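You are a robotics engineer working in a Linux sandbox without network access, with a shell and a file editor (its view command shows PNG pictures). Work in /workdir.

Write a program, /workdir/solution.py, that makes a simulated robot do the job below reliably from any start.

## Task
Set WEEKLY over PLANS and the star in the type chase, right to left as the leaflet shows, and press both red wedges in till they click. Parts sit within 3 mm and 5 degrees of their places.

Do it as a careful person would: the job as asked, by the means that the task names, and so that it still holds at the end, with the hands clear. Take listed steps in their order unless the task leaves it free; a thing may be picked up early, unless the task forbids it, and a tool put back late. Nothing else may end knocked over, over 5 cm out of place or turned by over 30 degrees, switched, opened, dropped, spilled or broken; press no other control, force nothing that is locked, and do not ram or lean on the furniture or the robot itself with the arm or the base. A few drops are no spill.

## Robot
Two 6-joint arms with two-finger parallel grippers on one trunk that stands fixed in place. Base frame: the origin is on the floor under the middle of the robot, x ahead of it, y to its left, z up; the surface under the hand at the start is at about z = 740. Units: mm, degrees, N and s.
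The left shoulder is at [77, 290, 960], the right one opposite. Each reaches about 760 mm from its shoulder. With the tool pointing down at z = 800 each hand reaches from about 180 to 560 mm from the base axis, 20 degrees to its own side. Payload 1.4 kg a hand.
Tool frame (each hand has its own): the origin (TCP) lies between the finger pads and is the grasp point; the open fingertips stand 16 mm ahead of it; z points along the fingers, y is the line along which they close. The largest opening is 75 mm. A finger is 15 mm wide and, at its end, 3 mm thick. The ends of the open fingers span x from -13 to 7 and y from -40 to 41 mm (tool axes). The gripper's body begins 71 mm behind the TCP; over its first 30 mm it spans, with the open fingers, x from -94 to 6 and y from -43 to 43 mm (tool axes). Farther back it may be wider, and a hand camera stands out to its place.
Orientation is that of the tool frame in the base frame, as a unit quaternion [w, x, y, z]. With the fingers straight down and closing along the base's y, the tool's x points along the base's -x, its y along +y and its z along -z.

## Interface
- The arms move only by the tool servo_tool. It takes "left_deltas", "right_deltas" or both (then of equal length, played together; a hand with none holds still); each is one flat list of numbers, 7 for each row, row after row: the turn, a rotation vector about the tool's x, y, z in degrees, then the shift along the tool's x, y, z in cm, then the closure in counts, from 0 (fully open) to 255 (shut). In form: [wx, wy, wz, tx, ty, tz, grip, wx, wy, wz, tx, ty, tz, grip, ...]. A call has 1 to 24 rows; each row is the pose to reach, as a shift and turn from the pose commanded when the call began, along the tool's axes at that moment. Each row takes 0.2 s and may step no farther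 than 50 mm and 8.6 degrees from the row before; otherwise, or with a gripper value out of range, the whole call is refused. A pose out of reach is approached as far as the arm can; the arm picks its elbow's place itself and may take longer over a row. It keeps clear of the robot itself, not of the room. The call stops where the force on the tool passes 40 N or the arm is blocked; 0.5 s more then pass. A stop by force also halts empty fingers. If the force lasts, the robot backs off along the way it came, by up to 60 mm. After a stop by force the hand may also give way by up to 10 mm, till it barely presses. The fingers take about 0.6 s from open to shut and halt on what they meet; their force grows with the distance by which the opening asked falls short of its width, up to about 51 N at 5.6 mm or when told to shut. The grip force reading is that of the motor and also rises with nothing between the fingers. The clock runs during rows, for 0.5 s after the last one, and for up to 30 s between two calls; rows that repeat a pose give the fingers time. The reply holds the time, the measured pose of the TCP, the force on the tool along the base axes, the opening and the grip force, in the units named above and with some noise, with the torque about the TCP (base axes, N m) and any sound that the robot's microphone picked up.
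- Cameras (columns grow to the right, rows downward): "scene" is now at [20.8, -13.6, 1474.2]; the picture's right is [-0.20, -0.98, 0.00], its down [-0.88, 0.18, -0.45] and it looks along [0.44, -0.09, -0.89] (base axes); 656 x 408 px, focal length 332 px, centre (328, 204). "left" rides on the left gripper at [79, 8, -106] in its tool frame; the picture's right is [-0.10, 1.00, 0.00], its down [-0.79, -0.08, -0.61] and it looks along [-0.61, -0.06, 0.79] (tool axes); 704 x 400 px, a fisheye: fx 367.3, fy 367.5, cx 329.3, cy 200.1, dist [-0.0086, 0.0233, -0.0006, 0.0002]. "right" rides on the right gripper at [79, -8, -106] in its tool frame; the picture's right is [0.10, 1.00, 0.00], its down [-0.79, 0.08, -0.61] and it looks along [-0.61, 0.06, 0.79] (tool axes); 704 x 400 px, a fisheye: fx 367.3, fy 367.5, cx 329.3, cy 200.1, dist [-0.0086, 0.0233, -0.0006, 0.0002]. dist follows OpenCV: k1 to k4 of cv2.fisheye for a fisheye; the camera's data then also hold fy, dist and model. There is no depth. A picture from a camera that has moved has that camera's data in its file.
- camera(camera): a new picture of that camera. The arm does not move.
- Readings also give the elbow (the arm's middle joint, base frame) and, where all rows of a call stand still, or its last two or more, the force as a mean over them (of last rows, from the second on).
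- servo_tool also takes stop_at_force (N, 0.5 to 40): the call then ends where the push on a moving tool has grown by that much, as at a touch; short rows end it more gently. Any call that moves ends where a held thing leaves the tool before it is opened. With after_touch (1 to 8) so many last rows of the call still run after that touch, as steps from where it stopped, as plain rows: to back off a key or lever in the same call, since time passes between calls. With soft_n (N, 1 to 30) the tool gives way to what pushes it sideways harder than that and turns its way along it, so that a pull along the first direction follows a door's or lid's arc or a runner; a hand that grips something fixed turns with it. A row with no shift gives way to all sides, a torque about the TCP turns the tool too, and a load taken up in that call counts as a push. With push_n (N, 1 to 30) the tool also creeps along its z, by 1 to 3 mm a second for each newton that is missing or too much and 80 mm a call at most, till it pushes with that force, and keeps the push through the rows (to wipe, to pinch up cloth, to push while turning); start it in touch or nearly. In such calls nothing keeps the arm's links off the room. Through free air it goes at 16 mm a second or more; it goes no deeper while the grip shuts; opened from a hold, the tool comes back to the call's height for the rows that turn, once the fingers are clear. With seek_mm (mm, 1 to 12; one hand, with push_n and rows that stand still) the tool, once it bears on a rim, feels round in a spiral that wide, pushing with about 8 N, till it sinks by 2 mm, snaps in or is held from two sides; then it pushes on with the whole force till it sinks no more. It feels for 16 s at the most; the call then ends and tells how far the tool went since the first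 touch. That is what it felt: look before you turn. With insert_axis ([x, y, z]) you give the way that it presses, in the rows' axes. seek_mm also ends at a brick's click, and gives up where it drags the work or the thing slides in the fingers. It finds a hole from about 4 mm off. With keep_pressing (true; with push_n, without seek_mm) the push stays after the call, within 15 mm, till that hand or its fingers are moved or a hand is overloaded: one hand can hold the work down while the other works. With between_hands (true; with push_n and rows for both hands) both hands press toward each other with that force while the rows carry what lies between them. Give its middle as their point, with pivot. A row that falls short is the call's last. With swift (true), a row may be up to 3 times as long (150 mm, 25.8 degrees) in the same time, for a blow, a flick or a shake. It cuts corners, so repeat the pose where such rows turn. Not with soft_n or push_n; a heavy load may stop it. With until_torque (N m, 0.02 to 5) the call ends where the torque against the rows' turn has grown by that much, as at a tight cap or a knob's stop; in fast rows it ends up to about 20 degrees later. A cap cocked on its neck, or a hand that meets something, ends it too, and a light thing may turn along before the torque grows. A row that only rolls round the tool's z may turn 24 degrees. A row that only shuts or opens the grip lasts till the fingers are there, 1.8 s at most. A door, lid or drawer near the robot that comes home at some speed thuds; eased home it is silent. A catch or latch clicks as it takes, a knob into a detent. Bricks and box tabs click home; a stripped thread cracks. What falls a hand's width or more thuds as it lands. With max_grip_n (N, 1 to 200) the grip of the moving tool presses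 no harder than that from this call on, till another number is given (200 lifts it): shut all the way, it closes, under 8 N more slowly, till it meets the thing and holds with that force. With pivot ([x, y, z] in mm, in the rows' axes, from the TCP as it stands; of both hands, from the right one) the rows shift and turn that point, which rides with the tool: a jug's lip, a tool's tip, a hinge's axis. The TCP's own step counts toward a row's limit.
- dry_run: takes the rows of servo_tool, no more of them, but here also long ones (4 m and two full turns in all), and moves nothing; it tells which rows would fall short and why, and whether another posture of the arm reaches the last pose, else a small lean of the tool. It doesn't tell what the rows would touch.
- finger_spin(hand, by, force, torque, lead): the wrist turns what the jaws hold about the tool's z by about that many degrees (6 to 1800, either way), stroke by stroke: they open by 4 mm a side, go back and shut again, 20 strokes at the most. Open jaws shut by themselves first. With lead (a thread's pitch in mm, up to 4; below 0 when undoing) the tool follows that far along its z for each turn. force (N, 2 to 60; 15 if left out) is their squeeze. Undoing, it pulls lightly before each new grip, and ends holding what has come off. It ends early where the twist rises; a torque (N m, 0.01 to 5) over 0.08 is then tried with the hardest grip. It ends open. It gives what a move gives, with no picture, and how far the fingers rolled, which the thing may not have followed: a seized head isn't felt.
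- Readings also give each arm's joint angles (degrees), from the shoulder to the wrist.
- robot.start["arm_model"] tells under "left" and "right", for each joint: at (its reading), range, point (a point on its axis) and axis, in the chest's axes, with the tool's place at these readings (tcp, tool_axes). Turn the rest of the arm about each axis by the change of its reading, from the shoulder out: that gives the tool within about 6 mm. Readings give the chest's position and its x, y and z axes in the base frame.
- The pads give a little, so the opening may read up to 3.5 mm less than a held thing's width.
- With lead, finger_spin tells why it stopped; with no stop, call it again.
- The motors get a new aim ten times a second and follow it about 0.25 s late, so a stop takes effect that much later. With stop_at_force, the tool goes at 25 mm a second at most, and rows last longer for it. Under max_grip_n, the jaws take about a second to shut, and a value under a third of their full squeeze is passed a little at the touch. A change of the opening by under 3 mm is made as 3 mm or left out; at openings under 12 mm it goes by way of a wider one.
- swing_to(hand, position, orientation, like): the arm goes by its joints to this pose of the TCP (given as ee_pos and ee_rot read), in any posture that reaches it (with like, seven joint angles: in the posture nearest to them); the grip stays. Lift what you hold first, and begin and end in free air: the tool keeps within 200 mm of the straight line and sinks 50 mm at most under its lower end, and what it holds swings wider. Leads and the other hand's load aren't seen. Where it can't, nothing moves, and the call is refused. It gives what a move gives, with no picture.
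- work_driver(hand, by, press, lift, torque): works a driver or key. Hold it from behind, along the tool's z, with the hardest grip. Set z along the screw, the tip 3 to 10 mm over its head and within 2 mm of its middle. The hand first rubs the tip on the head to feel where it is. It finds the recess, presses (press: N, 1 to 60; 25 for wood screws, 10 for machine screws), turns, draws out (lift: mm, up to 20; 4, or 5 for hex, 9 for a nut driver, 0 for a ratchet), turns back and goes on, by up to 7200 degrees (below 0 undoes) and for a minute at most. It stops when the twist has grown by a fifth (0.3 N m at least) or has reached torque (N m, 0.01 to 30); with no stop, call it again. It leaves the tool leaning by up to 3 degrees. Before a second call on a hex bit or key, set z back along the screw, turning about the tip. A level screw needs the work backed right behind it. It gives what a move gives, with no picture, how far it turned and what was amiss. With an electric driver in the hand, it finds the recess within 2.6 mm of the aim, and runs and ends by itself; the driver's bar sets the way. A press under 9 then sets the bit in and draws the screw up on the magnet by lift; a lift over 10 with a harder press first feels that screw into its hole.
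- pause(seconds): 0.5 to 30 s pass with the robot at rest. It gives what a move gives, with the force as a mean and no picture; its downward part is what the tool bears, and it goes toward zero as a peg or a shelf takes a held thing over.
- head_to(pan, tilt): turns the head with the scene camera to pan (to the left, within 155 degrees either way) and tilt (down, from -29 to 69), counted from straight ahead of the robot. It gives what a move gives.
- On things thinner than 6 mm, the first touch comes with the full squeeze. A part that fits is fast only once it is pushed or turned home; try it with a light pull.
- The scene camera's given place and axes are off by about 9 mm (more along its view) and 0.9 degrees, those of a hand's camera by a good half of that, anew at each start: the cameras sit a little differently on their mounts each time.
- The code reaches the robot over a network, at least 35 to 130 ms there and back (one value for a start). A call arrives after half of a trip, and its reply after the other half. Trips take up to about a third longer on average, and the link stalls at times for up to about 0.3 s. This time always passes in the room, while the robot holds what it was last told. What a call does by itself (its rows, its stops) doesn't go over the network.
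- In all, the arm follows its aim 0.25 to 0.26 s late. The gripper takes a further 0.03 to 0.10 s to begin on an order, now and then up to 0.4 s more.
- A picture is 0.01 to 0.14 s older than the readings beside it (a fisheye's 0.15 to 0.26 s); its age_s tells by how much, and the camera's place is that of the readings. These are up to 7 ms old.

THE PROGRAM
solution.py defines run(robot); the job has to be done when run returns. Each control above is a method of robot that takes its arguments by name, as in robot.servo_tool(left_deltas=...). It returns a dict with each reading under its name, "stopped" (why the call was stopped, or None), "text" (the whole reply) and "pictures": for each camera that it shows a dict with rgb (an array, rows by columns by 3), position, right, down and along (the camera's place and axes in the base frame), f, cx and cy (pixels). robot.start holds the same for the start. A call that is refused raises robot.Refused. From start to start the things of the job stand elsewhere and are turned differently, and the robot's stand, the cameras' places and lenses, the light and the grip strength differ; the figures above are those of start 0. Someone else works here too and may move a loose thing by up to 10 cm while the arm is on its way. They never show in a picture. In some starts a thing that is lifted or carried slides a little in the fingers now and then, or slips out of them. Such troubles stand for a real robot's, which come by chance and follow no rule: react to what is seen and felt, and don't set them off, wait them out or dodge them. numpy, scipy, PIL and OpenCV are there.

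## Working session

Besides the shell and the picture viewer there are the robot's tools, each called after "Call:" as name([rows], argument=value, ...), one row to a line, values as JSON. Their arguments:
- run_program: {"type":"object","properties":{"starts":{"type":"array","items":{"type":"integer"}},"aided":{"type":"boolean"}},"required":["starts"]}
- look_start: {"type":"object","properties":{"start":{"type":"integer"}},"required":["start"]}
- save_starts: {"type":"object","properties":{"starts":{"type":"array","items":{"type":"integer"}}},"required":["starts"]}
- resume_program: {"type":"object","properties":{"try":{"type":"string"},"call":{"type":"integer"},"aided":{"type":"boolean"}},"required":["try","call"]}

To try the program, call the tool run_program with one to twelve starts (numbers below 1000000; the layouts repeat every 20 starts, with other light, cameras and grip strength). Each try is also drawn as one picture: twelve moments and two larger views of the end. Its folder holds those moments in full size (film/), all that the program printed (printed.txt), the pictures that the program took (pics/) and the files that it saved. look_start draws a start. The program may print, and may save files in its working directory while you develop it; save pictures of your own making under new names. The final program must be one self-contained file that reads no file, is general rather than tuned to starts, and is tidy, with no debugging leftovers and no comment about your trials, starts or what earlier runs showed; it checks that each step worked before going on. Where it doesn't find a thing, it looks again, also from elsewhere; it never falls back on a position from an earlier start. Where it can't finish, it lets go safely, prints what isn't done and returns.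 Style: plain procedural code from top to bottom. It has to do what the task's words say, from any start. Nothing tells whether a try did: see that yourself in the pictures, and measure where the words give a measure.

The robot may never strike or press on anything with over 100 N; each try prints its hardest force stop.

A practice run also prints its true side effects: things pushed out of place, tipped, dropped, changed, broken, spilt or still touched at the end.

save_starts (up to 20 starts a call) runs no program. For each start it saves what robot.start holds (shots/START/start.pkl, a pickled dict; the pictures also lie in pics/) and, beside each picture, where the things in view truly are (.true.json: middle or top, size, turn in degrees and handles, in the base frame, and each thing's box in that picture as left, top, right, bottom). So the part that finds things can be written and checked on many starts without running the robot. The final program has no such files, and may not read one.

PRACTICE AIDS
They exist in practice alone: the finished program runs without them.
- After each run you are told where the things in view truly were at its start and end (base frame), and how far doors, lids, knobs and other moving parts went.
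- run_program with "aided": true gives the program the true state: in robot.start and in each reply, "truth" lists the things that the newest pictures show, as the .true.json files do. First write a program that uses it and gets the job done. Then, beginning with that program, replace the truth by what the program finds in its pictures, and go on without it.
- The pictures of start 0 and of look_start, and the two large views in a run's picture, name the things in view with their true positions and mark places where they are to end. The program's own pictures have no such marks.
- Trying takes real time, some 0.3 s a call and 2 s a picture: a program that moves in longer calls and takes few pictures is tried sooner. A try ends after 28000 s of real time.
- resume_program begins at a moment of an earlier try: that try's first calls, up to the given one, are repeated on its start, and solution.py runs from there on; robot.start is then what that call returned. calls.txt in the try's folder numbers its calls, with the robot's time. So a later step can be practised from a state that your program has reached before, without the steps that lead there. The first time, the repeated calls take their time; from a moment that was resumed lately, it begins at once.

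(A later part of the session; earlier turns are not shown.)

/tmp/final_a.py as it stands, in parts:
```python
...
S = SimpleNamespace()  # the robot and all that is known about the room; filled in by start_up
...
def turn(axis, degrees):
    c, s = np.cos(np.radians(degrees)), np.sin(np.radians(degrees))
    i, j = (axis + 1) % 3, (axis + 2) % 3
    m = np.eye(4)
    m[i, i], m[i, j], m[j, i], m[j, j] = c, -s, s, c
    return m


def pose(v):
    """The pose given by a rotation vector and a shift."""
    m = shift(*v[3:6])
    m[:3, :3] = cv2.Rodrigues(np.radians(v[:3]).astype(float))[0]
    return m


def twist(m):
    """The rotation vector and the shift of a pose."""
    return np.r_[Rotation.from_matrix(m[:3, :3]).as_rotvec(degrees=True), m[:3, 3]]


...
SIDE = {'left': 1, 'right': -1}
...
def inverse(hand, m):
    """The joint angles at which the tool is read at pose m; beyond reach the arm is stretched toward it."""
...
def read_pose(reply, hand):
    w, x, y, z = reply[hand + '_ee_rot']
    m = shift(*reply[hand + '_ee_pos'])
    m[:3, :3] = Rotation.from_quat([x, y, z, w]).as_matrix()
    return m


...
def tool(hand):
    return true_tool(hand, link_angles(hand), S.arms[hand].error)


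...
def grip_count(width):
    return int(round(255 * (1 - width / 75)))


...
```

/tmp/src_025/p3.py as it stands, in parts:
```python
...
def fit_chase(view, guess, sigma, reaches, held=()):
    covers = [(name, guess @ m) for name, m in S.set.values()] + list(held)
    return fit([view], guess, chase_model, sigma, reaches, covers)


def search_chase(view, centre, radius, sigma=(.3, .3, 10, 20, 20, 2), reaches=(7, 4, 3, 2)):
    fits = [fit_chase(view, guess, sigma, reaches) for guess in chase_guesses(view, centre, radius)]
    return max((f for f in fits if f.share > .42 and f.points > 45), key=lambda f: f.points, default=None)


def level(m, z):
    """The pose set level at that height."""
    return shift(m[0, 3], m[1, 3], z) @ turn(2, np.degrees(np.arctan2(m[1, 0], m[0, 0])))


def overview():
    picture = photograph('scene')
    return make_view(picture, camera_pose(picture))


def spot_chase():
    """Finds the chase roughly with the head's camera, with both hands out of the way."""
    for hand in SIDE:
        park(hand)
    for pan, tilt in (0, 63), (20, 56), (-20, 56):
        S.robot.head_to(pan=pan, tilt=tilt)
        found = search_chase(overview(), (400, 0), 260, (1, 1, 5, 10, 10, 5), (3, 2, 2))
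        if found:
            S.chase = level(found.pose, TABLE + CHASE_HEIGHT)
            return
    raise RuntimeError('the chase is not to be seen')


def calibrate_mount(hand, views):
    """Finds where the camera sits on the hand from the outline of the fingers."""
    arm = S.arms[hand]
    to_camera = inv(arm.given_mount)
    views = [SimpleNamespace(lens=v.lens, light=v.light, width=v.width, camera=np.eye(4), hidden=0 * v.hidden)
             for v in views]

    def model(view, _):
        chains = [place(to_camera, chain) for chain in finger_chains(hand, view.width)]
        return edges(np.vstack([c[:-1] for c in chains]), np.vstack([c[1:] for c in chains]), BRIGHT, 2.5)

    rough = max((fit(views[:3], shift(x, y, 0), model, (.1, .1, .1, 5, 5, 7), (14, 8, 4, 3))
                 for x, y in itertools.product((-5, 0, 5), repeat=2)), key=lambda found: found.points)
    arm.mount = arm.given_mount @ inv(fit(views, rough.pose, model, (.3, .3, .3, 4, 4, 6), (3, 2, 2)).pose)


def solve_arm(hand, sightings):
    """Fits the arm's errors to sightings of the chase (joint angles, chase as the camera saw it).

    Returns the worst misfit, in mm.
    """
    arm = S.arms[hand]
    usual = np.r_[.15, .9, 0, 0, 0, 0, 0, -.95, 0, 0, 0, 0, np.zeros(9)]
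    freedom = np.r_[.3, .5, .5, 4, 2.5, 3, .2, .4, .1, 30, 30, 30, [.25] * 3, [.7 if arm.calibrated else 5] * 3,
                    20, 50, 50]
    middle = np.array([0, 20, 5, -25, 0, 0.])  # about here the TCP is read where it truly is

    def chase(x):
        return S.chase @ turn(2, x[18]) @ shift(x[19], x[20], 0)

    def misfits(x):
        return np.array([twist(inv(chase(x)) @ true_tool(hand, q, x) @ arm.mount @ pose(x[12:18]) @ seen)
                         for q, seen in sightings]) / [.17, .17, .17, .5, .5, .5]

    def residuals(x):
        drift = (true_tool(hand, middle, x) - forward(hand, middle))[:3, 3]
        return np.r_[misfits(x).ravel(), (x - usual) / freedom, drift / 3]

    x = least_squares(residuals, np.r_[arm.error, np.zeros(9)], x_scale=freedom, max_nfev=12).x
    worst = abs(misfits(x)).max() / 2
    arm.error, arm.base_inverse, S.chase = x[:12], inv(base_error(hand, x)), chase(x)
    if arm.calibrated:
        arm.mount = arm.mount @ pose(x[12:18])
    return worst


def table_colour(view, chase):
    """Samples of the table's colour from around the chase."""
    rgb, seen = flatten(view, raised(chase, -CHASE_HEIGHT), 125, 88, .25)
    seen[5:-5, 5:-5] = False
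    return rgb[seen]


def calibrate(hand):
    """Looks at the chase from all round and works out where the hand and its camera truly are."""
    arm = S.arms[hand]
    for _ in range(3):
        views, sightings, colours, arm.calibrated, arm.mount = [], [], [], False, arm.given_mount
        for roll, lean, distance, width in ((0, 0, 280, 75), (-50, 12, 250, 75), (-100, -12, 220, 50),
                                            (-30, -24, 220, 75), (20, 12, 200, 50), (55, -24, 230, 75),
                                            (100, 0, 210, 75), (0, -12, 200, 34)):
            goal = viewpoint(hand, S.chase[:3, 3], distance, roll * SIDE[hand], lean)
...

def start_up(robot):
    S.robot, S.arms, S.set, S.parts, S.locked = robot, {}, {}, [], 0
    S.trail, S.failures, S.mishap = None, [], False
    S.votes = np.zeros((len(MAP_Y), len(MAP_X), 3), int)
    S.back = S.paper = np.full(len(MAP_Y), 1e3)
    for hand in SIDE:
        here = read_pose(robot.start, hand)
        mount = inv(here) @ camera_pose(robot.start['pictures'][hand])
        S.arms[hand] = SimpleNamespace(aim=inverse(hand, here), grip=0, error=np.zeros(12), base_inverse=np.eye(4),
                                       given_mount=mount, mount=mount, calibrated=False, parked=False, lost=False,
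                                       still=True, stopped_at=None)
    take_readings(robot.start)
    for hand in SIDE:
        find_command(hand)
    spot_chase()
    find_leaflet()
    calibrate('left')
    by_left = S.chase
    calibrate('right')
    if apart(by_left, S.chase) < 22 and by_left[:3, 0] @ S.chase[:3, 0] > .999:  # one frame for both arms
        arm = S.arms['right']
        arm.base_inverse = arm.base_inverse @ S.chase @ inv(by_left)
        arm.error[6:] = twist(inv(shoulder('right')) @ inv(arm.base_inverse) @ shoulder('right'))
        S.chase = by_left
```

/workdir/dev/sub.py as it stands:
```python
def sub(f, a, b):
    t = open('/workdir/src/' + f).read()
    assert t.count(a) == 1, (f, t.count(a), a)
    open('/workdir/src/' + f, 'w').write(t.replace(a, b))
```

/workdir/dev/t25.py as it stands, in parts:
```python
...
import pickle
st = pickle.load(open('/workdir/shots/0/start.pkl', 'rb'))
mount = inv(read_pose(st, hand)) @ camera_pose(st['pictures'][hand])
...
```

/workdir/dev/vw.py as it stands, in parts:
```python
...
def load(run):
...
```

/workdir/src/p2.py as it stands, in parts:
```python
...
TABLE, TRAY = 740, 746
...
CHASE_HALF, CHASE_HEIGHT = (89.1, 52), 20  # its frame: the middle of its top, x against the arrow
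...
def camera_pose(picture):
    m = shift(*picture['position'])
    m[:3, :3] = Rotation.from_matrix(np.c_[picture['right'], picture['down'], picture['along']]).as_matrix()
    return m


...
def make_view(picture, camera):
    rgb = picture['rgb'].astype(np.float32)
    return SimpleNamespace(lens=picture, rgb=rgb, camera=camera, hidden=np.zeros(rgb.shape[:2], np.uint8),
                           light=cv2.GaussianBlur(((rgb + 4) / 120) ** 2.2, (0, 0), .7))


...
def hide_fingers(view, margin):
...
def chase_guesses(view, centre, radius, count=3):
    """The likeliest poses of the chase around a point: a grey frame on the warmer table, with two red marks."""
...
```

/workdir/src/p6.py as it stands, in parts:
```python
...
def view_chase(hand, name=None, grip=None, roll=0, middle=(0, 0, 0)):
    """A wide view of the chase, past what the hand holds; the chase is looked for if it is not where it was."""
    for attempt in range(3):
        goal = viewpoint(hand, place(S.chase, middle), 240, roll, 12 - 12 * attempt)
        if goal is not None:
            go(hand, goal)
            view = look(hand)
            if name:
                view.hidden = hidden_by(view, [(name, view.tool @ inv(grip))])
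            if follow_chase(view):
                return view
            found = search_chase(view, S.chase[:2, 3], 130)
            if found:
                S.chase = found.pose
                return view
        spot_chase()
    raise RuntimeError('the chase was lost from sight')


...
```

```bash
cd /workdir; nproc; free -g | head -2; ls runs | wc -l; ls runs/*/views.pkl | wc -l; ls runs | tr '\n' ' '; cat dev/vw.py; cat dev/t10.py
```

```text
2
               total        used        free      shared  buff/cache   available
Mem:               3           0           3           0           0           3
78
55
002_start1 003_start1 004_start1 005_start1 006_start10 006_start14 006_start18 006_start3 006_start7 007_start2 008_start0 009_start10 009_start12 009_start18 009_start7 010_start1 010_start10 011_start10 012_start10 013_start10 014_start0 014_start10 014_start18 014_start7 015_start10 015_start18 015_start24 015_start25 015_start26 015_start28 016_start28 017_start28 018_start28 019_start41 019_start42 019_start43 019_start44 019_start45 019_start49 019_start51 019_start52 019_start53 019_start54 019_start55 019_start56 020_start0 021_start43 021_start44 021_start57 021_start59 021_start62 021_start66 022_start41 022_start43 022_start49 022_start52 022_start59 022_start63 023_start63 024_start63 025_start23 025_start46 025_start47 025_start49 025_start50 025_start58 025_start63 025_start77 026_start100 026_start101 026_start102 026_start103 026_start104 026_start105 026_start106 026_start107 026_start108 026_start109 import sys,pickle,time,glob,os; sys.path.insert(0,'/workdir/dev')
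exec(''.join(open(f).read() for f in sorted(glob.glob('/workdir/src/p[0-9].py'))))
np.set_printoptions(precision=2,suppress=True,linewidth=170)
def note(*a): pass
def load(run):
    d=pickle.load(open(glob.glob(f'/workdir/runs/{run}*/views.pkl')[0],'rb')); V=[None]
    S.arms={h:SimpleNamespace(**a) for h,a in d['arms'].items()}; S.set={}; S.parts=[]; S.trail=None; S.mishap=False; S.votes=np.zeros((len(MAP_Y),len(MAP_X),3),int); S.back=S.paper=np.full(len(MAP_Y),1e3)
    class L:
        def __len__(s): return len(d['views'])+1
        def __getitem__(s,i):
            e=d['views'][i-1]; v=make_view(dict(e['lens'],rgb=cv2.imdecode(e['jpg'],1)),e['camera'])
            for k in ('hand','q','tool','width','extra'):
                if k in e: setattr(v,k,e[k])
            if 'hand' in e: hide_fingers(v,2)
            return v
    return L()
def gam(im,g=.6): return np.clip(255*(np.asarray(im)/255.)**g,0,255).astype(np.uint8)
def over(v,extra=None,s=1.,crop=None,tag='',fingers=False):
    im=cv2.resize(gam(v.rgb),None,fx=s,fy=s,interpolation=cv2.INTER_CUBIC)
    for name,m in (getattr(v,'extra',[]) if extra is None else extra):
        if m is None: continue
        rows=(chase_model if name=='chase' else part_model(name))(v,(inv(m)@v.camera)[:3,3])
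        px,n,f,w,seen=find_edges(v,m,rows,2,v.hidden)
        for u,ff,ww,se in zip(px,f,w,seen):
            if se: cv2.circle(im,tuple(int(x) for x in (u+.5)*s),1 if s>1.2 else 0,(0,255,0) if ww>.3 and abs(ff)<.7 else (255,0,255),-1)
    if fingers:
        for c in finger_chains(v.hand,v.width): cv2.polylines(im,[((project(v,place(v.tool,c))+.5)*s).astype(np.int32)],False,(0,200,255))
    if crop: im=im[int(crop[1]*s):int(crop[3]*s),int(crop[0]*s):int(crop[2]*s)].copy()
    cv2.putText(im,str(tag),(4,16),0,.55,(255,255,0),2); return im
def sheet(ims,n):
    ims=list(ims); h=max(i.shape[0] for i in ims); w=max(i.shape[1] for i in ims)
    ims=[np.pad(i,((0,h-i.shape[0]),(0,w-i.shape[1]),(0,0))) for i in ims]
    while len(ims)%n: ims.append(ims[0]*0)
    cv2.imwrite('/workdir/v/a.png',np.vstack([np.hstack(ims[i:i+n]) for i in range(0,len(ims),n)])[:,:,::-1])
def zoom(v,f,s=4,r=42,tag=''):
    c=project(v,f.pose[:3,3]).astype(int); x0,y0=max(0,c[0]-r),max(0,c[1]-r)
    im=cv2.resize(gam(v.rgb[y0:y0+2*r,x0:x0+2*r],.5),None,fx=s,fy=s,interpolation=cv2.INTER_CUBIC)
    rows=part_model(f.name,f.pose[2,:3])(v,(inv(f.pose)@v.camera)[:3,3])
    px,n,fo,w,seen=find_edges(v,f.pose,rows,2,v.hidden)
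    for u,nn,ff,ww,se in zip(px-[x0,y0],n,fo,w,seen):
        if se:
            a=tuple(int(x) for x in (u+.5)*s); cv2.circle(im,a,1,(0,255,0) if ww>.5 else (255,255,0) if ww>.1 else (255,0,255),-1)
            if ww>.1: cv2.line(im,a,tuple(int(x) for x in (u+.5+ff*nn)*s),(0,255,255))
    cv2.putText(im,f'{tag} {f.name} {f.share:.2f}',(4,16),0,.55,(255,255,0),2); return im
if __name__=='__main__':
    V=load(sys.argv[1]); I=[int(x) for x in sys.argv[2].split(',')]; s=float(sys.argv[3]) if len(sys.argv)>3 else 1
    crop=eval(sys.argv[4]) if len(sys.argv)>4 else (80,0,600,320)
    sheet([over(V[i],s=s,crop=crop,tag=i,fingers=len(sys.argv)>5) for i in I],max(1,int(1700/((crop[2]-crop[0])*s))))
from vw import *
import vw,gzip,re
def restore(run,snapname):
    V=load(run); arms=S.arms; st=pickle.load(gzip.open(sorted(glob.glob(f'/workdir/runs/{run}/snap_{snapname}*'))[0])); vars(S).update(st); S.arms=arms
    return V
if __name__=='__main__':
  ims=[]
  for run,sn,ids in (('019_start42','star',(70,73,76)),):
    V=restore(run,sn)
    for i in ids:
        v=V[i]; held=v.extra[:1]; S.chase=dict(V[i+1].extra)['chase']
        F=[fit([v],S.chase@shift(x,y,0),chase_model,(.3,.3,1.5,4,4,1.5),(6,4,3,2),set_parts()+held) for x,y in ((0,0),(-4,-3),(-4,3),(4,-3),(4,3))]
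        for f in F: print(i,'%.2f %.0f'%(f.share,f.points),twist(inv(S.chase)@f.pose),f.spread)
        v.hidden=hidden_by(v,set_parts()+held)
        ims.append(over(v,[('chase',max(F,key=lambda f:f.points).pose)],s=2,crop=(240,20,520,300),tag=i))
  sheet(ims,3)
```

```bash
cd /workdir; python3 - <<'E'
import sys; sys.path.insert(0,'/workdir/dev')
from sub import sub
sub('p3.py', '''def search_chase(view, centre, radius, sigma=(.3, .3, 10, 20, 20, 2), reaches=(7, 4, 3, 2)):
    fits = [fit_chase(view, guess, sigma, reaches) for guess in chase_guesses(view, centre, radius)]
    return max((f for f in fits if f.share > .42 and f.points > 45), key=lambda f: f.points, default=None)
''', '''def search_chase(view, centre, radius, sigma=(.3, .3, 10, 20, 20, 2), reaches=(7, 4, 3, 2), guesses=()):
    """The best fit of the chase around a point, if any; its outline fits either way round, so both are tried."""
    fits = [fit_chase(view, guess, sigma, reaches) for guess in [*guesses, *chase_guesses(view, centre, radius)]]
    if fits:
        fits.append(fit_chase(view, max(fits, key=lambda f: f.points).pose @ turn(2, 180), sigma, reaches[-3:]))
    note('search', [(round(float(f.share), 2), round(f.points), round(twist(f.pose)[2])) for f in fits])
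    return max((f for f in fits if f.share > .42 and f.points > 45), key=lambda f: f.points, default=None)
''')
sub('p3.py', '''    Returns the worst misfit, in mm.
''', '''    Returns whether they agree; if not, nothing is changed.
''')
sub('p3.py', '''    worst = abs(misfits(x)).max() / 2
    arm.error,''', '''    note('worst', abs(misfits(x)).max() / 2)
    if abs(misfits(x)).max() > 6:
        return False
    arm.error,''')
sub('p3.py', '''        arm.mount = arm.mount @ pose(x[12:18])
    return worst
''', '''        arm.mount = arm.mount @ pose(x[12:18])
    return True
''')
t = open('/workdir/src/p3.py').read()
a, b = t.index('def calibrate(hand):'), t.index('def start_up(robot):')
t = t[:a] + '''def circle_chase(hand, extra_roll):
    """Looks at the chase from all round, fitting the arm's errors as it goes.

    Returns the views, the sightings that agree with each other and the table's colour; or None if they are too few.
    """
    views, sightings, colours, agreed = [], [], [], False
    for roll, lean, distance, width in ((0, 0, 280, 75), (-50, 12, 250, 75), (-100, -12, 220, 50), (-30, -24, 220, 75),
                                        (20, 12, 200, 50), (55, -24, 230, 75), (100, 0, 210, 75), (0, -12, 200, 34)):
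        goal = viewpoint(hand, S.chase[:3, 3], distance + abs(extra_roll), roll * SIDE[hand] + extra_roll, lean)
        if goal is None:
            continue
        S.arms[hand].grip = grip_count(width)
        go(hand, goal)
        view = look(hand)
        views.append(view)
        found = search_chase(view, S.chase[:2, 3], 130, (6, 6, 10, 20, 20, 20), (14, 10, 7, 4, 3, 2, 2), [S.chase])
        if found:
            if not sightings:
                S.chase = level(found.pose, TABLE + CHASE_HEIGHT)
            sighting = view.q, inv(view.camera) @ found.pose
            agreed = solve_arm(hand, sightings + [sighting])
            if agreed:
                sightings.append(sighting)
                colours.append(table_colour(view, found.pose))
    if agreed and len(sightings) >= 4:
        return views, sightings, np.median(np.vstack(colours), axis=0)


def calibrate(hand):
    """Works out where the hand and its camera truly are."""
    arm = S.arms[hand]
    for extra_roll in 0, 20, -20, 40:
        seen = circle_chase(hand, extra_roll)
        if seen:
            views, sightings, arm.table = seen
            calibrate_mount(hand, views)
            arm.calibrated = True
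            if solve_arm(hand, sightings):
                arm.open_view = make_view(views[0].lens, tool(hand) @ arm.mount)
                arm.open_view.hand, arm.open_view.tool, arm.open_view.width = hand, tool(hand), 75
                hide_fingers(arm.open_view, 2)
                note('cal', hand, len(sightings), arm.error, twist(inv(arm.given_mount) @ arm.mount), twist(S.chase))
                return
        arm.error, arm.base_inverse, arm.mount, arm.calibrated = np.zeros(12), np.eye(4), arm.given_mount, False
        spot_chase()
    raise RuntimeError(f'the {hand} arm could not be calibrated against the chase')


''' + t[b:]
open('/workdir/src/p3.py', 'w').write(t)
E
cd dev; cat > t26.py <<'E'
import sys, json, glob, cv2, pickle, os, numpy as np
np.set_printoptions(precision=1, suppress=True, linewidth=200)
exec(''.join(open(f).read() for f in sorted(glob.glob('/workdir/src/p[0-9].py'))))
LOG = []
def note(*a): LOG.append(a)
def pic(f):
    p = json.load(open(f.replace('.png', '.json'))); p['rgb'] = cv2.imread(f)[..., ::-1].copy(); return p
st = pickle.load(open('/workdir/shots/0/start.pkl', 'rb'))
def entries(run):
    if os.path.exists(run + '/views.pkl'):
        d = pickle.load(open(run + '/views.pkl', 'rb'))
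        return [dict(e, lens=dict(e['lens'], rgb=cv2.imdecode(e['jpg'], 1))) for e in d['views'][:22]], {h: a['given_mount'] for h, a in d['arms'].items()}
    E = []
    for f in sorted(glob.glob(run + '/pics/*.png'))[3:]:
        h = f.split('_')[-1][:-4]; E.append(dict(lens=pic(f)) if h == 'scene' else dict(lens=pic(f), hand=h))
        if len(E) > 30: break
    return E, {h: inv(read_pose(st, h)) @ camera_pose(st['pictures'][h]) for h in SIDE}
class Out(Exception): pass
for run in sys.argv[1:]:
    E, mounts = entries(run)
    S.arms, S.set, S.parts = {}, {}, []
    for h in SIDE: S.arms[h] = SimpleNamespace(error=np.zeros(12), base_inverse=np.eye(4), given_mount=mounts[h], mount=mounts[h], calibrated=False)
    sc = E[0]['lens']; LOG.clear()
    found = search_chase(make_view(sc, camera_pose(sc)), (400, 0), 260, (1, 1, 5, 10, 10, 5), (3, 2, 2))
    S.chase = level(found.pose, 760); print(run[-12:], 'scene', LOG[0][1])
    for hand in SIDE:
        Q = [e for e in E if e.get('hand') == hand]
        if '103' in run: Q = Q[8:] + Q[:8]
        if len(Q) < 8: continue
        def viewpoint(*a): return np.eye(4)
        def go(*a): pass
        def spot_chase(): raise Out
        def look(hand):
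            e, arm = Q.pop(0), S.arms[hand]
            arm.q = arm.aim = e['q'] if 'q' in e else inverse(hand, camera_pose(e['lens']) @ inv(arm.given_mount))
            view = make_view(e['lens'], tool(hand) @ arm.mount)
            view.hand, view.q, view.tool, view.width = hand, arm.q, tool(hand), e.get('width', 75 * (1 - arm.grip / 255))
            hide_fingers(view, 16); return view
        LOG.clear()
        try: calibrate(hand)
        except Out: print('   FAILED')
        ss = [l[1] for l in LOG if l[0] == 'search']
        # shares: prediction / best colour guess / flipped
        print('  ', hand[0], ' '.join('%d/%d/%d' % (100 * s[0][0], 100 * max([x[0] for x in s[1:-1]] or [0]), 100 * s[-1][0]) for s in ss), '| worst %.1f' % max(l[1] for l in LOG if l[0] == 'worst'), [l[2] for l in LOG if l[0] == 'cal'], flush=True)
E
export OMP_NUM_THREADS=1; (python3 t26.py ../runs/026_start10? ../runs/025_* > a.txt 2>&1 &) ; timeout 560 python3 t26.py ../runs/019_* ../runs/021_* > b.txt 2>&1; sleep 5; cat a.txt b.txt | cut -c1-150
```

```text
026_start100 scene [(0.75, 399, -42), (0.14, 66, -68), (0.1, 35, -9), (0.64, 344, 138)]
   l 28/67/44 72/72/56 70/70/53 78/78/60 64/64/39 67/67/52 68/68/43 67/67/49 | worst 1.7 [8]
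   r 14/72/60 76/76/56 62/62/52 54/54/49 78/78/55 71/77/53 69/69/69 71/71/54 | worst 419.8 [7]
026_start101 scene [(0.8, 426, -55), (0.06, 31, -74), (0.12, 60, -84), (0.69, 368, 126)]
   l 9/67/46 20/56/39 73/73/55 83/83/64 70/70/51 69/69/56 76/76/56 65/65/55 | worst 1.4 [8]
   r 14/68/53 52/52/42 64/64/52 51/50/48 71/71/48 79/79/56 67/67/43 63/63/50 | worst 1.9 [8]
026_start102 scene [(0.8, 416, -110), (0.16, 85, 94), (0.06, 27, 6), (0.7, 361, 70)]
   l 8/83/68 37/61/40 78/78/61 84/84/57 61/61/42 60/18/44 63/63/53 71/71/53 | worst 1.4 [8]
   FAILED
   r 25/65/54 60/60/42 66/66/50 66/66/57 69/69/59 56/56/48 74/74/53 70/70/56 | worst 3.2 []
026_start103 scene [(0.7, 338, 55), (0.08, 40, -16), (0.1, 54, 7), (0.59, 285, -124)]
   l 50/72/56 53/53/45 76/76/63 80/80/68 59/59/35 62/13/43 68/48/48 76/76/55 | worst 1.8 [8]
026_start104 scene [(0.61, 326, -28), (0.13, 62, -54), (0.11, 56, -10), (0.52, 276, 152)]
   l 35/72/53 54/54/36 77/18/61 80/15/59 74/16/54 67/67/47 72/72/49 76/76/56 | worst 2.2 [8]
   r 62/63/48 75/75/54 71/71/59 55/19/52 77/77/51 71/71/48 68/69/48 62/62/45 | worst 2.0 [8]
026_start105 scene [(0.8, 284, 173), (0.14, 74, -7), (0.15, 69, -162), (0.63, 222, -7)]
   l 19/73/60 54/54/45 77/77/60 74/74/56 66/66/64 65/65/56 71/71/54 72/74/59 | worst 1.6 [8]
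   r 10/67/53 72/72/51 79/80/57 54/54/48 65/64/54 57/57/52 70/70/53 68/68/49 | worst 1.1 [8]
026_start106 scene [(0.78, 276, -170), (0.09, 49, 158), (0.1, 54, -141), (0.66, 234, 10)]
   l 16/73/56 69/69/55 76/77/61 72/72/55 67/67/61 66/66/55 69/69/53 76/76/55 | worst 1.1 [8]
   r 70/70/53 56/56/47 65/65/53 61/61/47 65/65/54 63/62/52 63/63/42 72/72/56 | worst 1.6 [8]
026_start107 scene [(0.79, 280, 169), (0.09, 46, 135), (0.06, 31, -9), (0.66, 233, -11)]
   l 72/23/57 31/54/41 78/77/61 41/74/56 61/61/56 26/60/50 71/71/51 70/70/53 | worst 1.3 [8]
   r 63/63/46 54/54/28 61/61/46 45/46/42 61/61/49 52/52/44 65/66/48 56/56/43 | worst 1.6 [8]
026_start108 scene [(0.74, 396, 147), (0.11, 52, 100), (0.09, 50, 115), (0.65, 347, -33)]
   l 19/69/50 82/82/62 28/76/60 25/82/64 22/60/61 57/57/55 60/60/56 18/64/52 | worst 2.2 [8]
   r 13/70/54 70/69/54 26/76/50 55/54/49 70/70/56 62/61/52 66/66/54 65/65/52 | worst 1.7 [8]
026_start109 scene [(0.71, 377, -34), (0.09, 42, -65), (0.14, 49, -9), (0.6, 321, 146)]
   FAILED
   l 15/71/53 51/50/33 77/77/61 75/75/55 65/65/45 74/74/53 73/72/49 59/59/59 | worst 461.2 []
   r 66/65/51 74/74/55 65/65/52 57/57/50 77/76/51 74/74/55 66/66/52 67/66/48 | worst 1.7 [8]
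/025_start23 scene [(0.75, 364, 54), (0.09, 48, 85), (0.11, 61, 10), (0.63, 302, -126)]
   l 18/71/53 57/56/46 69/69/59 77/77/65 59/57/34 65/16/46 72/72/51 73/73/54 | worst 1.3 [8]
   r 5/62/42 61/61/40 68/68/48 53/53/34 69/17/44 62/17/46 64/64/41 64/64/49 | worst 3.0 [7]
/025_start46 scene [(0.78, 277, -171), (0.11, 61, 162), (0.12, 65, -145), (0.63, 225, 9)]
   l 71/71/59 56/56/44 73/73/57 73/73/55 63/63/62 63/64/54 71/71/53 67/66/51 | worst 1.0 [8]
   r 23/70/51 55/55/43 59/59/53 53/54/43 67/67/56 59/60/50 63/63/42 69/69/56 | worst 1.0 [8]
/025_start47 scene [(0.78, 278, 169), (0.09, 48, 134), (0.08, 43, -154), (0.64, 229, -11)]
   l 8/67/50 32/54/41 72/72/59 74/74/56 57/56/56 62/62/55 73/73/56 68/68/49 | worst 1.0 [8]
   r 69/69/48 61/61/38 74/74/50 53/53/44 68/69/55 57/57/52 63/63/51 65/65/52 | worst 0.9 [8]
/025_start49 scene [(0.82, 437, -34), (0.09, 43, -64), (0.13, 47, -8), (0.68, 366, 146)]
   FAILED
   l 19/66/54 51/51/41 75/75/56 77/77/59 66/65/44 73/73/56 72/72/49 67/67/67 | worst 461.2 []
   r 67/67/52 75/75/55 65/65/54 56/56/50 78/79/55 69/69/51 65/65/53 68/68/49 | worst 0.9 [8]
/025_start50 scene [(0.7, 375, 39), (0.16, 78, 64), (0.16, 61, 15), (0.62, 333, -141)]
   l 13/69/56 47/47/39 71/71/56 74/74/60 71/71/50 71/71/49 75/75/52 69/70/49 | worst 1.9 [8]
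   r 22/69/49 66/66/52 75/74/53 69/69/49 77/77/50 70/70/52 69/69/49 72/73/54 | worst 0.8 [8]
/025_start58 scene [(0.66, 353, 144), (0.12, 44, 173), (0.11, 60, 115), (0.58, 310, -36)]
   l 5/60/53 82/82/64 73/73/61 78/78/63 62/63/57 74/74/61 59/59/51 64/63/52 | worst 0.7 [8]
   r 23/74/57 62/62/38 76/76/52 56/56/49 71/71/55 59/60/51 67/67/55 68/68/51 | worst 1.3 [8]
/025_start63 scene [(0.72, 350, 56), (0.09, 48, 10), (0.11, 57, 79), (0.63, 302, -124)]
   l 42/74/53 56/56/44 79/79/64 82/83/69 69/69/45 75/75/55 54/72/52 77/77/57 | worst 1.3 [8]
   r 4/64/46 56/56/39 72/72/51 70/70/50 74/74/50 63/15/48 72/72/49 75/75/57 | worst 1.9 [8]
/025_start77 scene [(0.81, 286, -13), (0.14, 73, -38), (0.14, 76, 9), (0.66, 233, 167)]
   l 14/76/59 79/79/62 75/75/59 22/75/55 73/73/54 79/79/55 75/75/55 76/77/56 | worst 1.2 [8]
   r 77/77/54 69/69/51 67/17/51 59/59/48 74/74/56 71/71/48 64/64/50 78/78/56 | worst 1.0 [8]
/019_start41 scene [(0.79, 422, -56), (0.12, 61, -84), (0.11, 49, -27), (0.66, 352, 124)]
   l 14/72/49 56/56/40 68/68/49 76/75/61 71/71/53 59/59/47 71/71/52 66/67/53 | worst 1.0 [8]
   r 10/64/51 51/52/41 60/60/49 48/48/46 71/71/47 77/77/56 66/65/43 61/62/50 | worst 1.0 [8]
/019_start42 scene [(0.8, 415, -111), (0.09, 46, 89), (0.13, 61, -57), (0.69, 354, 70)]
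   l 17/79/61 34/61/40 81/14/63 82/82/62 66/66/46 66/15/51 67/67/55 78/79/62 | worst 1.1 [8]
   r 24/67/59 57/57/39 72/72/53 70/70/61 70/71/63 62/62/50 76/76/56 63/63/61 | worst 1.2 [8]
/019_start43 scene [(0.81, 393, 54), (0.07, 38, -18), (0.12, 60, 80), (0.69, 334, -126)]
   l 16/74/56 56/56/45 79/79/63 82/82/68 65/65/43 73/73/55 72/72/52 79/79/59 | worst 1.2 [8]
   r 5/60/41 56/56/38 70/70/51 60/60/43 69/69/46 69/69/49 72/72/47 76/76/57 | worst 2.8 [8]
/019_start44 scene [(0.82, 437, -29), (0.12, 59, -54), (0.21, 112, -8), (0.67, 358, 151)]
   l 12/57/50 56/56/36 77/14/56 83/15/62 66/66/46 75/74/51 70/70/47 69/69/51 | worst 1.8 [8]
   r 62/63/47 64/64/43 56/23/55 52/52/50 71/72/46 60/59/44 57/59/41 61/62/43 | worst 1.0 [8]
/019_start45 scene [(0.78, 277, 174), (0.1, 55, -7), (0.09, 48, -156), (0.6, 212, -6)]
   l 72/72/56 53/54/37 79/79/59 73/73/56 64/63/61 63/63/52 70/70/53 74/74/55 | worst 0.6 [8]
   r 17/63/51 65/65/49 77/77/57 57/57/46 65/65/56 55/55/49 68/68/54 71/71/52 | worst 1.2 [8]
/019_start49 scene [(0.82, 437, -34), (0.09, 44, -64), (0.14, 49, -8), (0.68, 366, 146)]
   l 18/67/53 52/52/42 76/76/56 78/78/57 66/66/45 74/74/56 67/67/49 66/66/49 | worst 1.0 [8]
   r 67/67/52 73/73/56 64/64/56 57/57/51 78/78/54 69/69/52 64/64/53 69/69/50 | worst 1.0 [8]
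/019_start51 scene [(0.69, 335, -108), (0.17, 84, -83), (0.12, 62, -138), (0.63, 302, 72)]
   l 71/71/51 67/67/41 66/66/50 79/79/60 62/61/40 64/15/50 59/59/49 66/66/52 | worst 1.1 [8]
   r 23/56/49 49/49/40 64/64/47 56/56/49 61/61/50 56/56/47 73/73/54 61/61/49 | worst 1.0 [8]
/019_start52 scene [(0.7, 312, -174), (0.08, 41, -91), (0.09, 50, -146), (0.58, 261, 6)]
   l 73/73/56 63/63/52 59/59/38 68/68/53 73/73/56 56/57/49 69/68/52 70/70/56 | worst 0.9 [8]
   r 21/69/54 28/65/42 73/73/56 68/69/54 69/70/53 66/66/53 72/72/52 73/74/64 | worst 1.2 [8]
/019_start53 scene [(0.75, 364, 111), (0.11, 53, -97), (0.11, 32, 32), (0.66, 321, -69)]
   l 28/64/53 70/19/56 79/78/57 82/81/69 56/56/48 64/64/49 78/78/60 55/54/43 | worst 1.2 [8]
   r 79/80/56 65/5/42 64/63/49 61/61/44 61/61/40 79/79/65 57/57/47 70/70/52 | worst 1.8 [8]
/019_start54 scene [(0.67, 359, 54), (0.13, 63, 81), (0.14, 74, 30), (0.57, 303, -126)]
   l 11/63/47 67/67/52 60/61/49 60/60/53 59/57/39 59/59/42 59/59/41 59/59/44 | worst 1.2 [8]
   r 52/68/48 65/65/48 73/73/54 67/68/48 74/74/54 62/62/50 65/65/47 70/72/47 | worst 1.3 [8]
/019_start55 scene [(0.78, 277, 178), (0.16, 58, -166), (0.1, 51, 146), (0.58, 207, -2)]
   l 4/65/45 55/56/35 70/71/51 71/71/52 59/59/50 65/65/54 72/73/54 68/68/49 | worst 0.8 [8]
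   FAILED
   r 17/70/51 62/62/47 73/73/52 56/56/46 66/66/55 1/41/36 1/69/55 24/51/69 | worst 56.6 []
/019_start56 scene [(0.68, 364, 28), (0.1, 54, 1), (0.14, 74, 49), (0.6, 321, -152)]
   l 68/68/55 67/67/50 67/67/51 76/77/61 73/73/52 62/63/47 77/76/52 72/72/51 | worst 1.3 [8]
   r 24/73/50 71/71/54 68/68/50 63/63/48 75/74/56 70/69/51 66/66/48 80/80/56 | worst 1.3 [8]
/021_start43 scene [(0.81, 391, 54), (0.11, 56, 80), (0.07, 36, -18), (0.69, 332, -126)]
   l 16/75/56 55/55/41 78/78/64 83/83/70 67/67/43 60/60/43 72/72/49 78/78/57 | worst 1.2 [8]
   r 4/62/40 54/55/37 68/69/48 61/61/42 70/70/46 55/15/39 73/72/47 73/73/56 | worst 2.9 [8]
/021_start44 scene [(0.81, 435, -29), (0.12, 60, -55), (0.21, 111, -8), (0.67, 357, 151)]
   FAILED
   l 14/56/50 55/55/35 76/14/55 82/82/60 68/40/47 83/83/47 0/0/0 0/14/17 | worst 4.3 []
/021_start57 scene [(0.79, 281, -12), (0.13, 67, -38), (0.11, 57, 80), (0.65, 232, 168)]
   l 20/75/57 83/84/63 73/73/59 80/80/62 67/68/50 79/79/53 78/79/53 76/76/56 | worst 1.1 [8]
   r 18/75/53 65/65/47 62/62/48 57/57/48 63/63/48 27/71/49 61/61/45 71/71/49 | worst 0.9 [8]
/021_start59 scene [(0.82, 292, 6), (0.11, 58, 33), (0.08, 45, -24), (0.65, 231, -174)]
   l 13/67/56 61/61/45 72/72/59 74/74/56 56/56/42 61/61/41 67/67/44 63/63/45 | worst 0.8 [8]
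   r 67/67/43 56/56/43 67/67/52 51/51/46 64/64/45 69/68/46 67/66/51 66/65/46 | worst 1.1 [8]
/021_start62 scene [(0.75, 387, -110), (0.09, 46, 93), (0.11, 53, -59), (0.66, 340, 70)]
   l 38/82/63 36/56/34 76/76/59 78/78/56 66/66/43 56/16/41 64/64/54 72/73/55 | worst 1.4 [8]
   r 19/67/61 64/64/48 65/65/47 63/63/56 68/67/57 59/59/47 79/79/57 62/62/55 | worst 2.4 [8]
/021_start66 scene [(0.78, 276, -171), (0.11, 58, 160), (0.08, 43, -135), (0.64, 226, 9)]
   l 72/72/60 71/70/54 79/79/61 71/71/55 67/67/66 67/67/56 73/73/55 77/77/56 | worst 0.8 [8]
   r 68/68/52 64/64/48 69/69/56 60/60/50 72/71/57 65/65/54 62/63/43 75/75/61 | worst 1.1 [8]
```

```bash
cd /workdir; python3 - <<'E'
import sys; sys.path.insert(0,'/workdir/dev')
from sub import sub
t = open('/workdir/src/p3.py').read()
a, b = t.index('def search_chase('), t.index('def level(')
t = t[:a] + '''def best_chase(view, guesses, sigma, reaches):
    fits = [fit_chase(view, guess, sigma, reaches) for guess in guesses]
    note('search', [(round(float(f.share), 2), round(f.points), round(twist(f.pose)[2])) for f in fits])
    return max((f for f in fits if f.share > .42 and f.points > 45), key=lambda f: f.points, default=None)


def search_chase(view, sigma=(.3, .3, 10, 20, 20, 2), reaches=(7, 4, 3, 2)):
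    """The chase near where it was last seen, and the same way round: a part of it may fit either way."""
    guesses = [S.chase] + chase_guesses(view, S.chase[:2, 3], 130)
    return best_chase(view, [m if m[:2, 0] @ S.chase[:2, 0] > 0 else m @ turn(2, 180) for m in guesses], sigma, reaches)


''' + t[b:]
open('/workdir/src/p3.py', 'w').write(t)
sub('p3.py', '''        found = search_chase(overview(), (400, 0), 260, (1, 1, 5, 10, 10, 5), (3, 2, 2))
''', '''        view = overview()
        guesses = [m @ turn(2, yaw) for m in chase_guesses(view, (400, 0), 260) for yaw in (0, 180)]
        found = best_chase(view, guesses, (1, 1, 5, 10, 10, 5), (3, 2, 2))
''')
sub('p3.py', '''search_chase(view, S.chase[:2, 3], 130, (6, 6, 10, 20, 20, 20), (14, 10, 7, 4, 3, 2, 2), [S.chase])
        if found:
            if not sightings:
                S.chase = level(found.pose, TABLE + CHASE_HEIGHT)
''', '''search_chase(view, (6, 6, 10, 20, 20, 20), (14, 10, 7, 4, 3, 2, 2))
        if found:
''')
sub('p6.py', 'search_chase(view, S.chase[:2, 3], 130)', 'search_chase(view)')
sub('p3.py', "    note('worst', abs(misfits(x)).max() / 2)\n", "    note('worst', abs(misfits(x)).max() / 2, misfits(x) / 2 if abs(misfits(x)).max() > 4.6 else '')\n")
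t = open('/workdir/dev/t26.py').read()
t = t.replace("    found = search_chase(make_view(sc, camera_pose(sc)), (400, 0), 260, (1, 1, 5, 10, 10, 5), (3, 2, 2))\n", "    view = make_view(sc, camera_pose(sc)); found = best_chase(view, [m @ turn(2, y) for m in chase_guesses(view, (400, 0), 260) for y in (0, 180)], (1, 1, 5, 10, 10, 5), (3, 2, 2))\n")
t = t.replace("LOG[0][1])", "LOG[0][1][:2])")
t = t.replace("'%d/%d/%d' % (100 * s[0][0], 100 * max([x[0] for x in s[1:-1]] or [0]), 100 * s[-1][0])", "'%d/%d' % (100 * s[0][0], 100 * max([x[0] for x in s[1:]] or [0]))")
t += """        W = [l for l in LOG if l[0] == 'worst']
        if max(l[1] for l in W) > 2.3: print(np.array([l[1] for l in W])); print(max(W, key=lambda l: l[1])[2])
"""
open('/workdir/dev/t26.py', 'w').write(t)
E
cd dev; export OMP_NUM_THREADS=1; (python3 t26.py ../runs/026_start10[0239] ../runs/025_start{23,49} > a.txt 2>&1 &) ; timeout 560 python3 t26.py ../runs/019_start55 ../runs/021_start{43,44,62} > b.txt 2>&1; sleep 25; cat a.txt b.txt | cut -c1-150; grep -h " cal " ../runs/021_start44/notes.txt ../runs/019_start55/notes.txt | cut -c1-120
```

```text
026_start100 scene [(0.75, 399, -42), (0.64, 343, 138)]
   l 28/67 72/72 70/70 78/78 64/64 67/67 68/67 67/67 | worst 1.7 [8]
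   r 14/72 76/76 62/62 54/54 78/78 71/71 69/69 24/71 | worst 1.3 [8]
026_start102 scene [(0.8, 416, -110), (0.7, 360, 70)]
   l 8/83 37/62 78/78 84/84 61/61 60/18 63/63 71/71 | worst 1.4 [8]
   FAILED
   r 22/65 60/60 66/66 66/67 69/69 56/56 74/74 70/71 | worst 3.2 []
[0.  0.6 1.4 2.2 2.5 2.8 3.  3.2]
[[ 0.3 -0.8  0.1 -0.2 -0.1 -0.2]
 [ 0.2 -3.2  0.9  0.5 -0.4  1. ]
 [-0.7  0.9 -0.6 -0.3  0.7  0. ]
 [-0.4  0.8 -0.4  0.2  0.7  0.6]
 [ 0.6  0.   0.3  0.2 -0.7 -0.4]
 [ 0.2  0.8  0.1 -0.  -0.2 -0.3]
 [-1.  -0.  -0.8  0.9  0.1 -0.3]
 [ 0.8  1.5  0.5 -1.4 -0.1 -0.4]]
026_start103 scene [(0.7, 338, 55), (0.59, 284, -124)]
   l 50/72 53/53 75/75 80/80 59/59 62/13 68/11 76/76 | worst 1.6 [8]
026_start109 scene [(0.71, 377, -34), (0.59, 317, 146)]
   l 15/71 51/51 77/77 75/75 65/65 74/74 73/72 59/59 | worst 1.4 [8]
   r 66/66 74/74 64/65 57/57 76/76 74/74 66/66 66/66 | worst 1.7 [8]
/025_start23 scene [(0.75, 364, 54), (0.62, 298, -126)]
   l 18/71 56/56 69/69 77/77 59/57 65/16 72/72 72/73 | worst 1.4 [8]
   r 3/62 60/60 68/68 53/53 69/11 62/15 64/64 64/64 | worst 3.0 [7]
[0.  1.  1.4 1.9 2.4 2.9 3.  2.9 3. ]
[[-1.9  3.   0.4 -0.   0.2  1.3]
 [ 0.8 -0.2 -0.  -0.7  0.7 -0.1]
 [ 0.4 -0.4 -0.4  0.4 -0.1 -0.8]
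 [ 0.4 -0.6  0.2  0.3 -1.   0.2]
 [ 0.8 -0.1 -0.   0.   0.7 -0.1]
 [-0.4 -0.7 -0.3  0.  -0.7  0.4]
 [-0.1 -0.9  0.1 -0.   0.2 -0.8]]
/025_start49 scene [(0.82, 437, -34), (0.68, 363, 146)]
   l 19/66 51/51 75/75 77/77 66/65 73/73 71/71 68/67 | worst 1.2 [8]
   r 67/67 75/75 65/65 56/56 79/78 69/69 65/65 68/68 | worst 0.9 [8]
/019_start55 scene [(0.78, 277, 178), (0.58, 206, -2)]
   l 4/65 56/55 71/70 71/71 60/60 65/65 72/73 69/69 | worst 0.8 [8]
   FAILED
   r 17/70 62/62 73/73 56/56 66/66 1/41 7/69 26/69 | worst 56.6 []
[ 0.1  0.4  0.5  0.6  0.9 28.8 56.6]
[[  1.9  -0.1   1.6  10.8  18.1   2. ]
 [  0.2  -1.7  -0.3   3.4   1.6  -1. ]
 [ -2.1  -2.3  -0.9   0.9  -6.7   0.7]
 [ -0.7   2.4   2.2  -0.6  20.6  -1.1]
 [ -0.5  -0.5  -0.1   7.1  23.    1.4]
 [  1.6   0.6  -2.6 -21.6 -56.6  -1.1]]
/021_start43 scene [(0.81, 391, 54), (0.69, 332, -125)]
   l 16/75 55/55 78/78 83/83 67/67 60/60 72/72 78/78 | worst 1.2 [8]
   r 5/61 55/55 68/68 62/61 70/70 56/15 73/73 73/73 | worst 2.9 [8]
[0.  0.8 1.4 2.  2.1 2.6 2.7 2.8 2.9]
[[-0.9  2.9  0.3 -0.1  0.2  0.9]
 [ 0.8 -0.9  0.1  0.1  0.6 -0.7]
 [-0.4 -0.4  0.  -0.1  0.3 -0.4]
 [ 0.3 -0.6  0.2  0.3 -0.7  0.1]
 [ 0.9  0.7 -0.3 -0.8  0.5  0.6]
 [-0.3 -0.8 -0.5  0.4 -0.5 -0.2]
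 [-0.1 -0.8 -0.  -0.  -0.6 -0.9]
 [-0.1 -0.2  0.1  0.1  0.2  0.6]]
/021_start44 scene [(0.81, 435, -29), (0.66, 355, 151)]
   FAILED
   l 14/57 55/54 76/14 82/83 68/68 83/83 0/0 0/12 | worst 4.2 []
[0.  0.3 0.5 0.5 1.8 4.2]
[[ 0.3 -0.4 -0.   1.2 -0.7 -0.7]
 [-0.   0.3 -0.5 -0.2  0.   0.2]
 [-0.5  0.7  0.5  0.2  0.2 -0.7]
 [ 0.4  0.4  0.2  0.5 -0.4 -0.8]
 [ 2.8  3.  -0.2 -1.1  0.2  1. ]
 [-3.  -4.2  0.1 -0.7  0.7  1. ]]
/021_start62 scene [(0.75, 387, -110), (0.65, 337, 70)]
   l 38/82 36/56 75/76 78/78 65/66 56/15 64/64 72/73 | worst 1.4 [8]
   r 19/67 64/64 65/65 63/63 68/67 59/59 79/79 62/62 | worst 2.4 [8]
[0.  0.5 1.5 1.5 1.9 2.1 2.3 2.3 2.4]
[[-0.4 -0.5 -0.2 -0.7  0.3  0.5]
 [ 1.4 -2.4  0.4  0.5 -0.4  1.5]
 [-0.8  1.  -0.7  0.3 -0.1 -0.6]
 [ 0.6  0.3 -0.1 -0.   0.8  0.4]
 [ 1.1  1.3  0.5  0.1 -0.2 -1. ]
 [-0.3  0.3  0.3  0.1 -0.  -0.6]
 [-0.5 -0.4 -0.1  0.1 -0.3 -0.4]
 [-1.1  0.7 -0.1 -0.4 -0.   0.2]]
  86.4 #45 p19 cal left 4 387.17 [ -4.2   6.2   2.5  -5.  -24.7  -4.3   7.4 -19.8  -0.2  -3.7  86.7   7.2] [ -0.5   1.  
 131.2 #67 p29 cal left 5 0.69 [ 0.2  1.1  0.  -1.6 -2.5  2.1  0.1 -0.8  0.  -6.3  7.8  3.5] [-0.3  0.1 -0.3 -2.8 -1.3 -
 175.5 #87 p38 cal right 8 1.14 [ 0.2  1.5  0.  -0.4  2.2 -1.4 -0.3 -1.1  0.  -1.3 -7.9  2. ] [-0.2 -0.2  0.2  3.4  3.4 
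  46.4 #25 p10 cal left 8 0.86 [ 0.2  0.7  0.9  1.7 -0.6  0.3 -0.  -1.1  0.  11.3  1.2 -0.3] [ 0.4 -0.3  0.2  2.4 -0.7  
  89.0 #45 p19 cal right 7 51.44 [  0.2   1.4  -1.2   2.7   0.7   7.1  -1.   -0.9   0.    5.3   3.1 -11.3] [ -0.7  -1.3 
 134.0 #67 p29 cal right 8 1.37 [ 0.1  0.9  0.3  1.9 -0.3 -1.1  0.1 -1.1 -0.   9.  -0.8 -0.6] [ 0.3  0.6 -0.1  1.4 -5.1 
```

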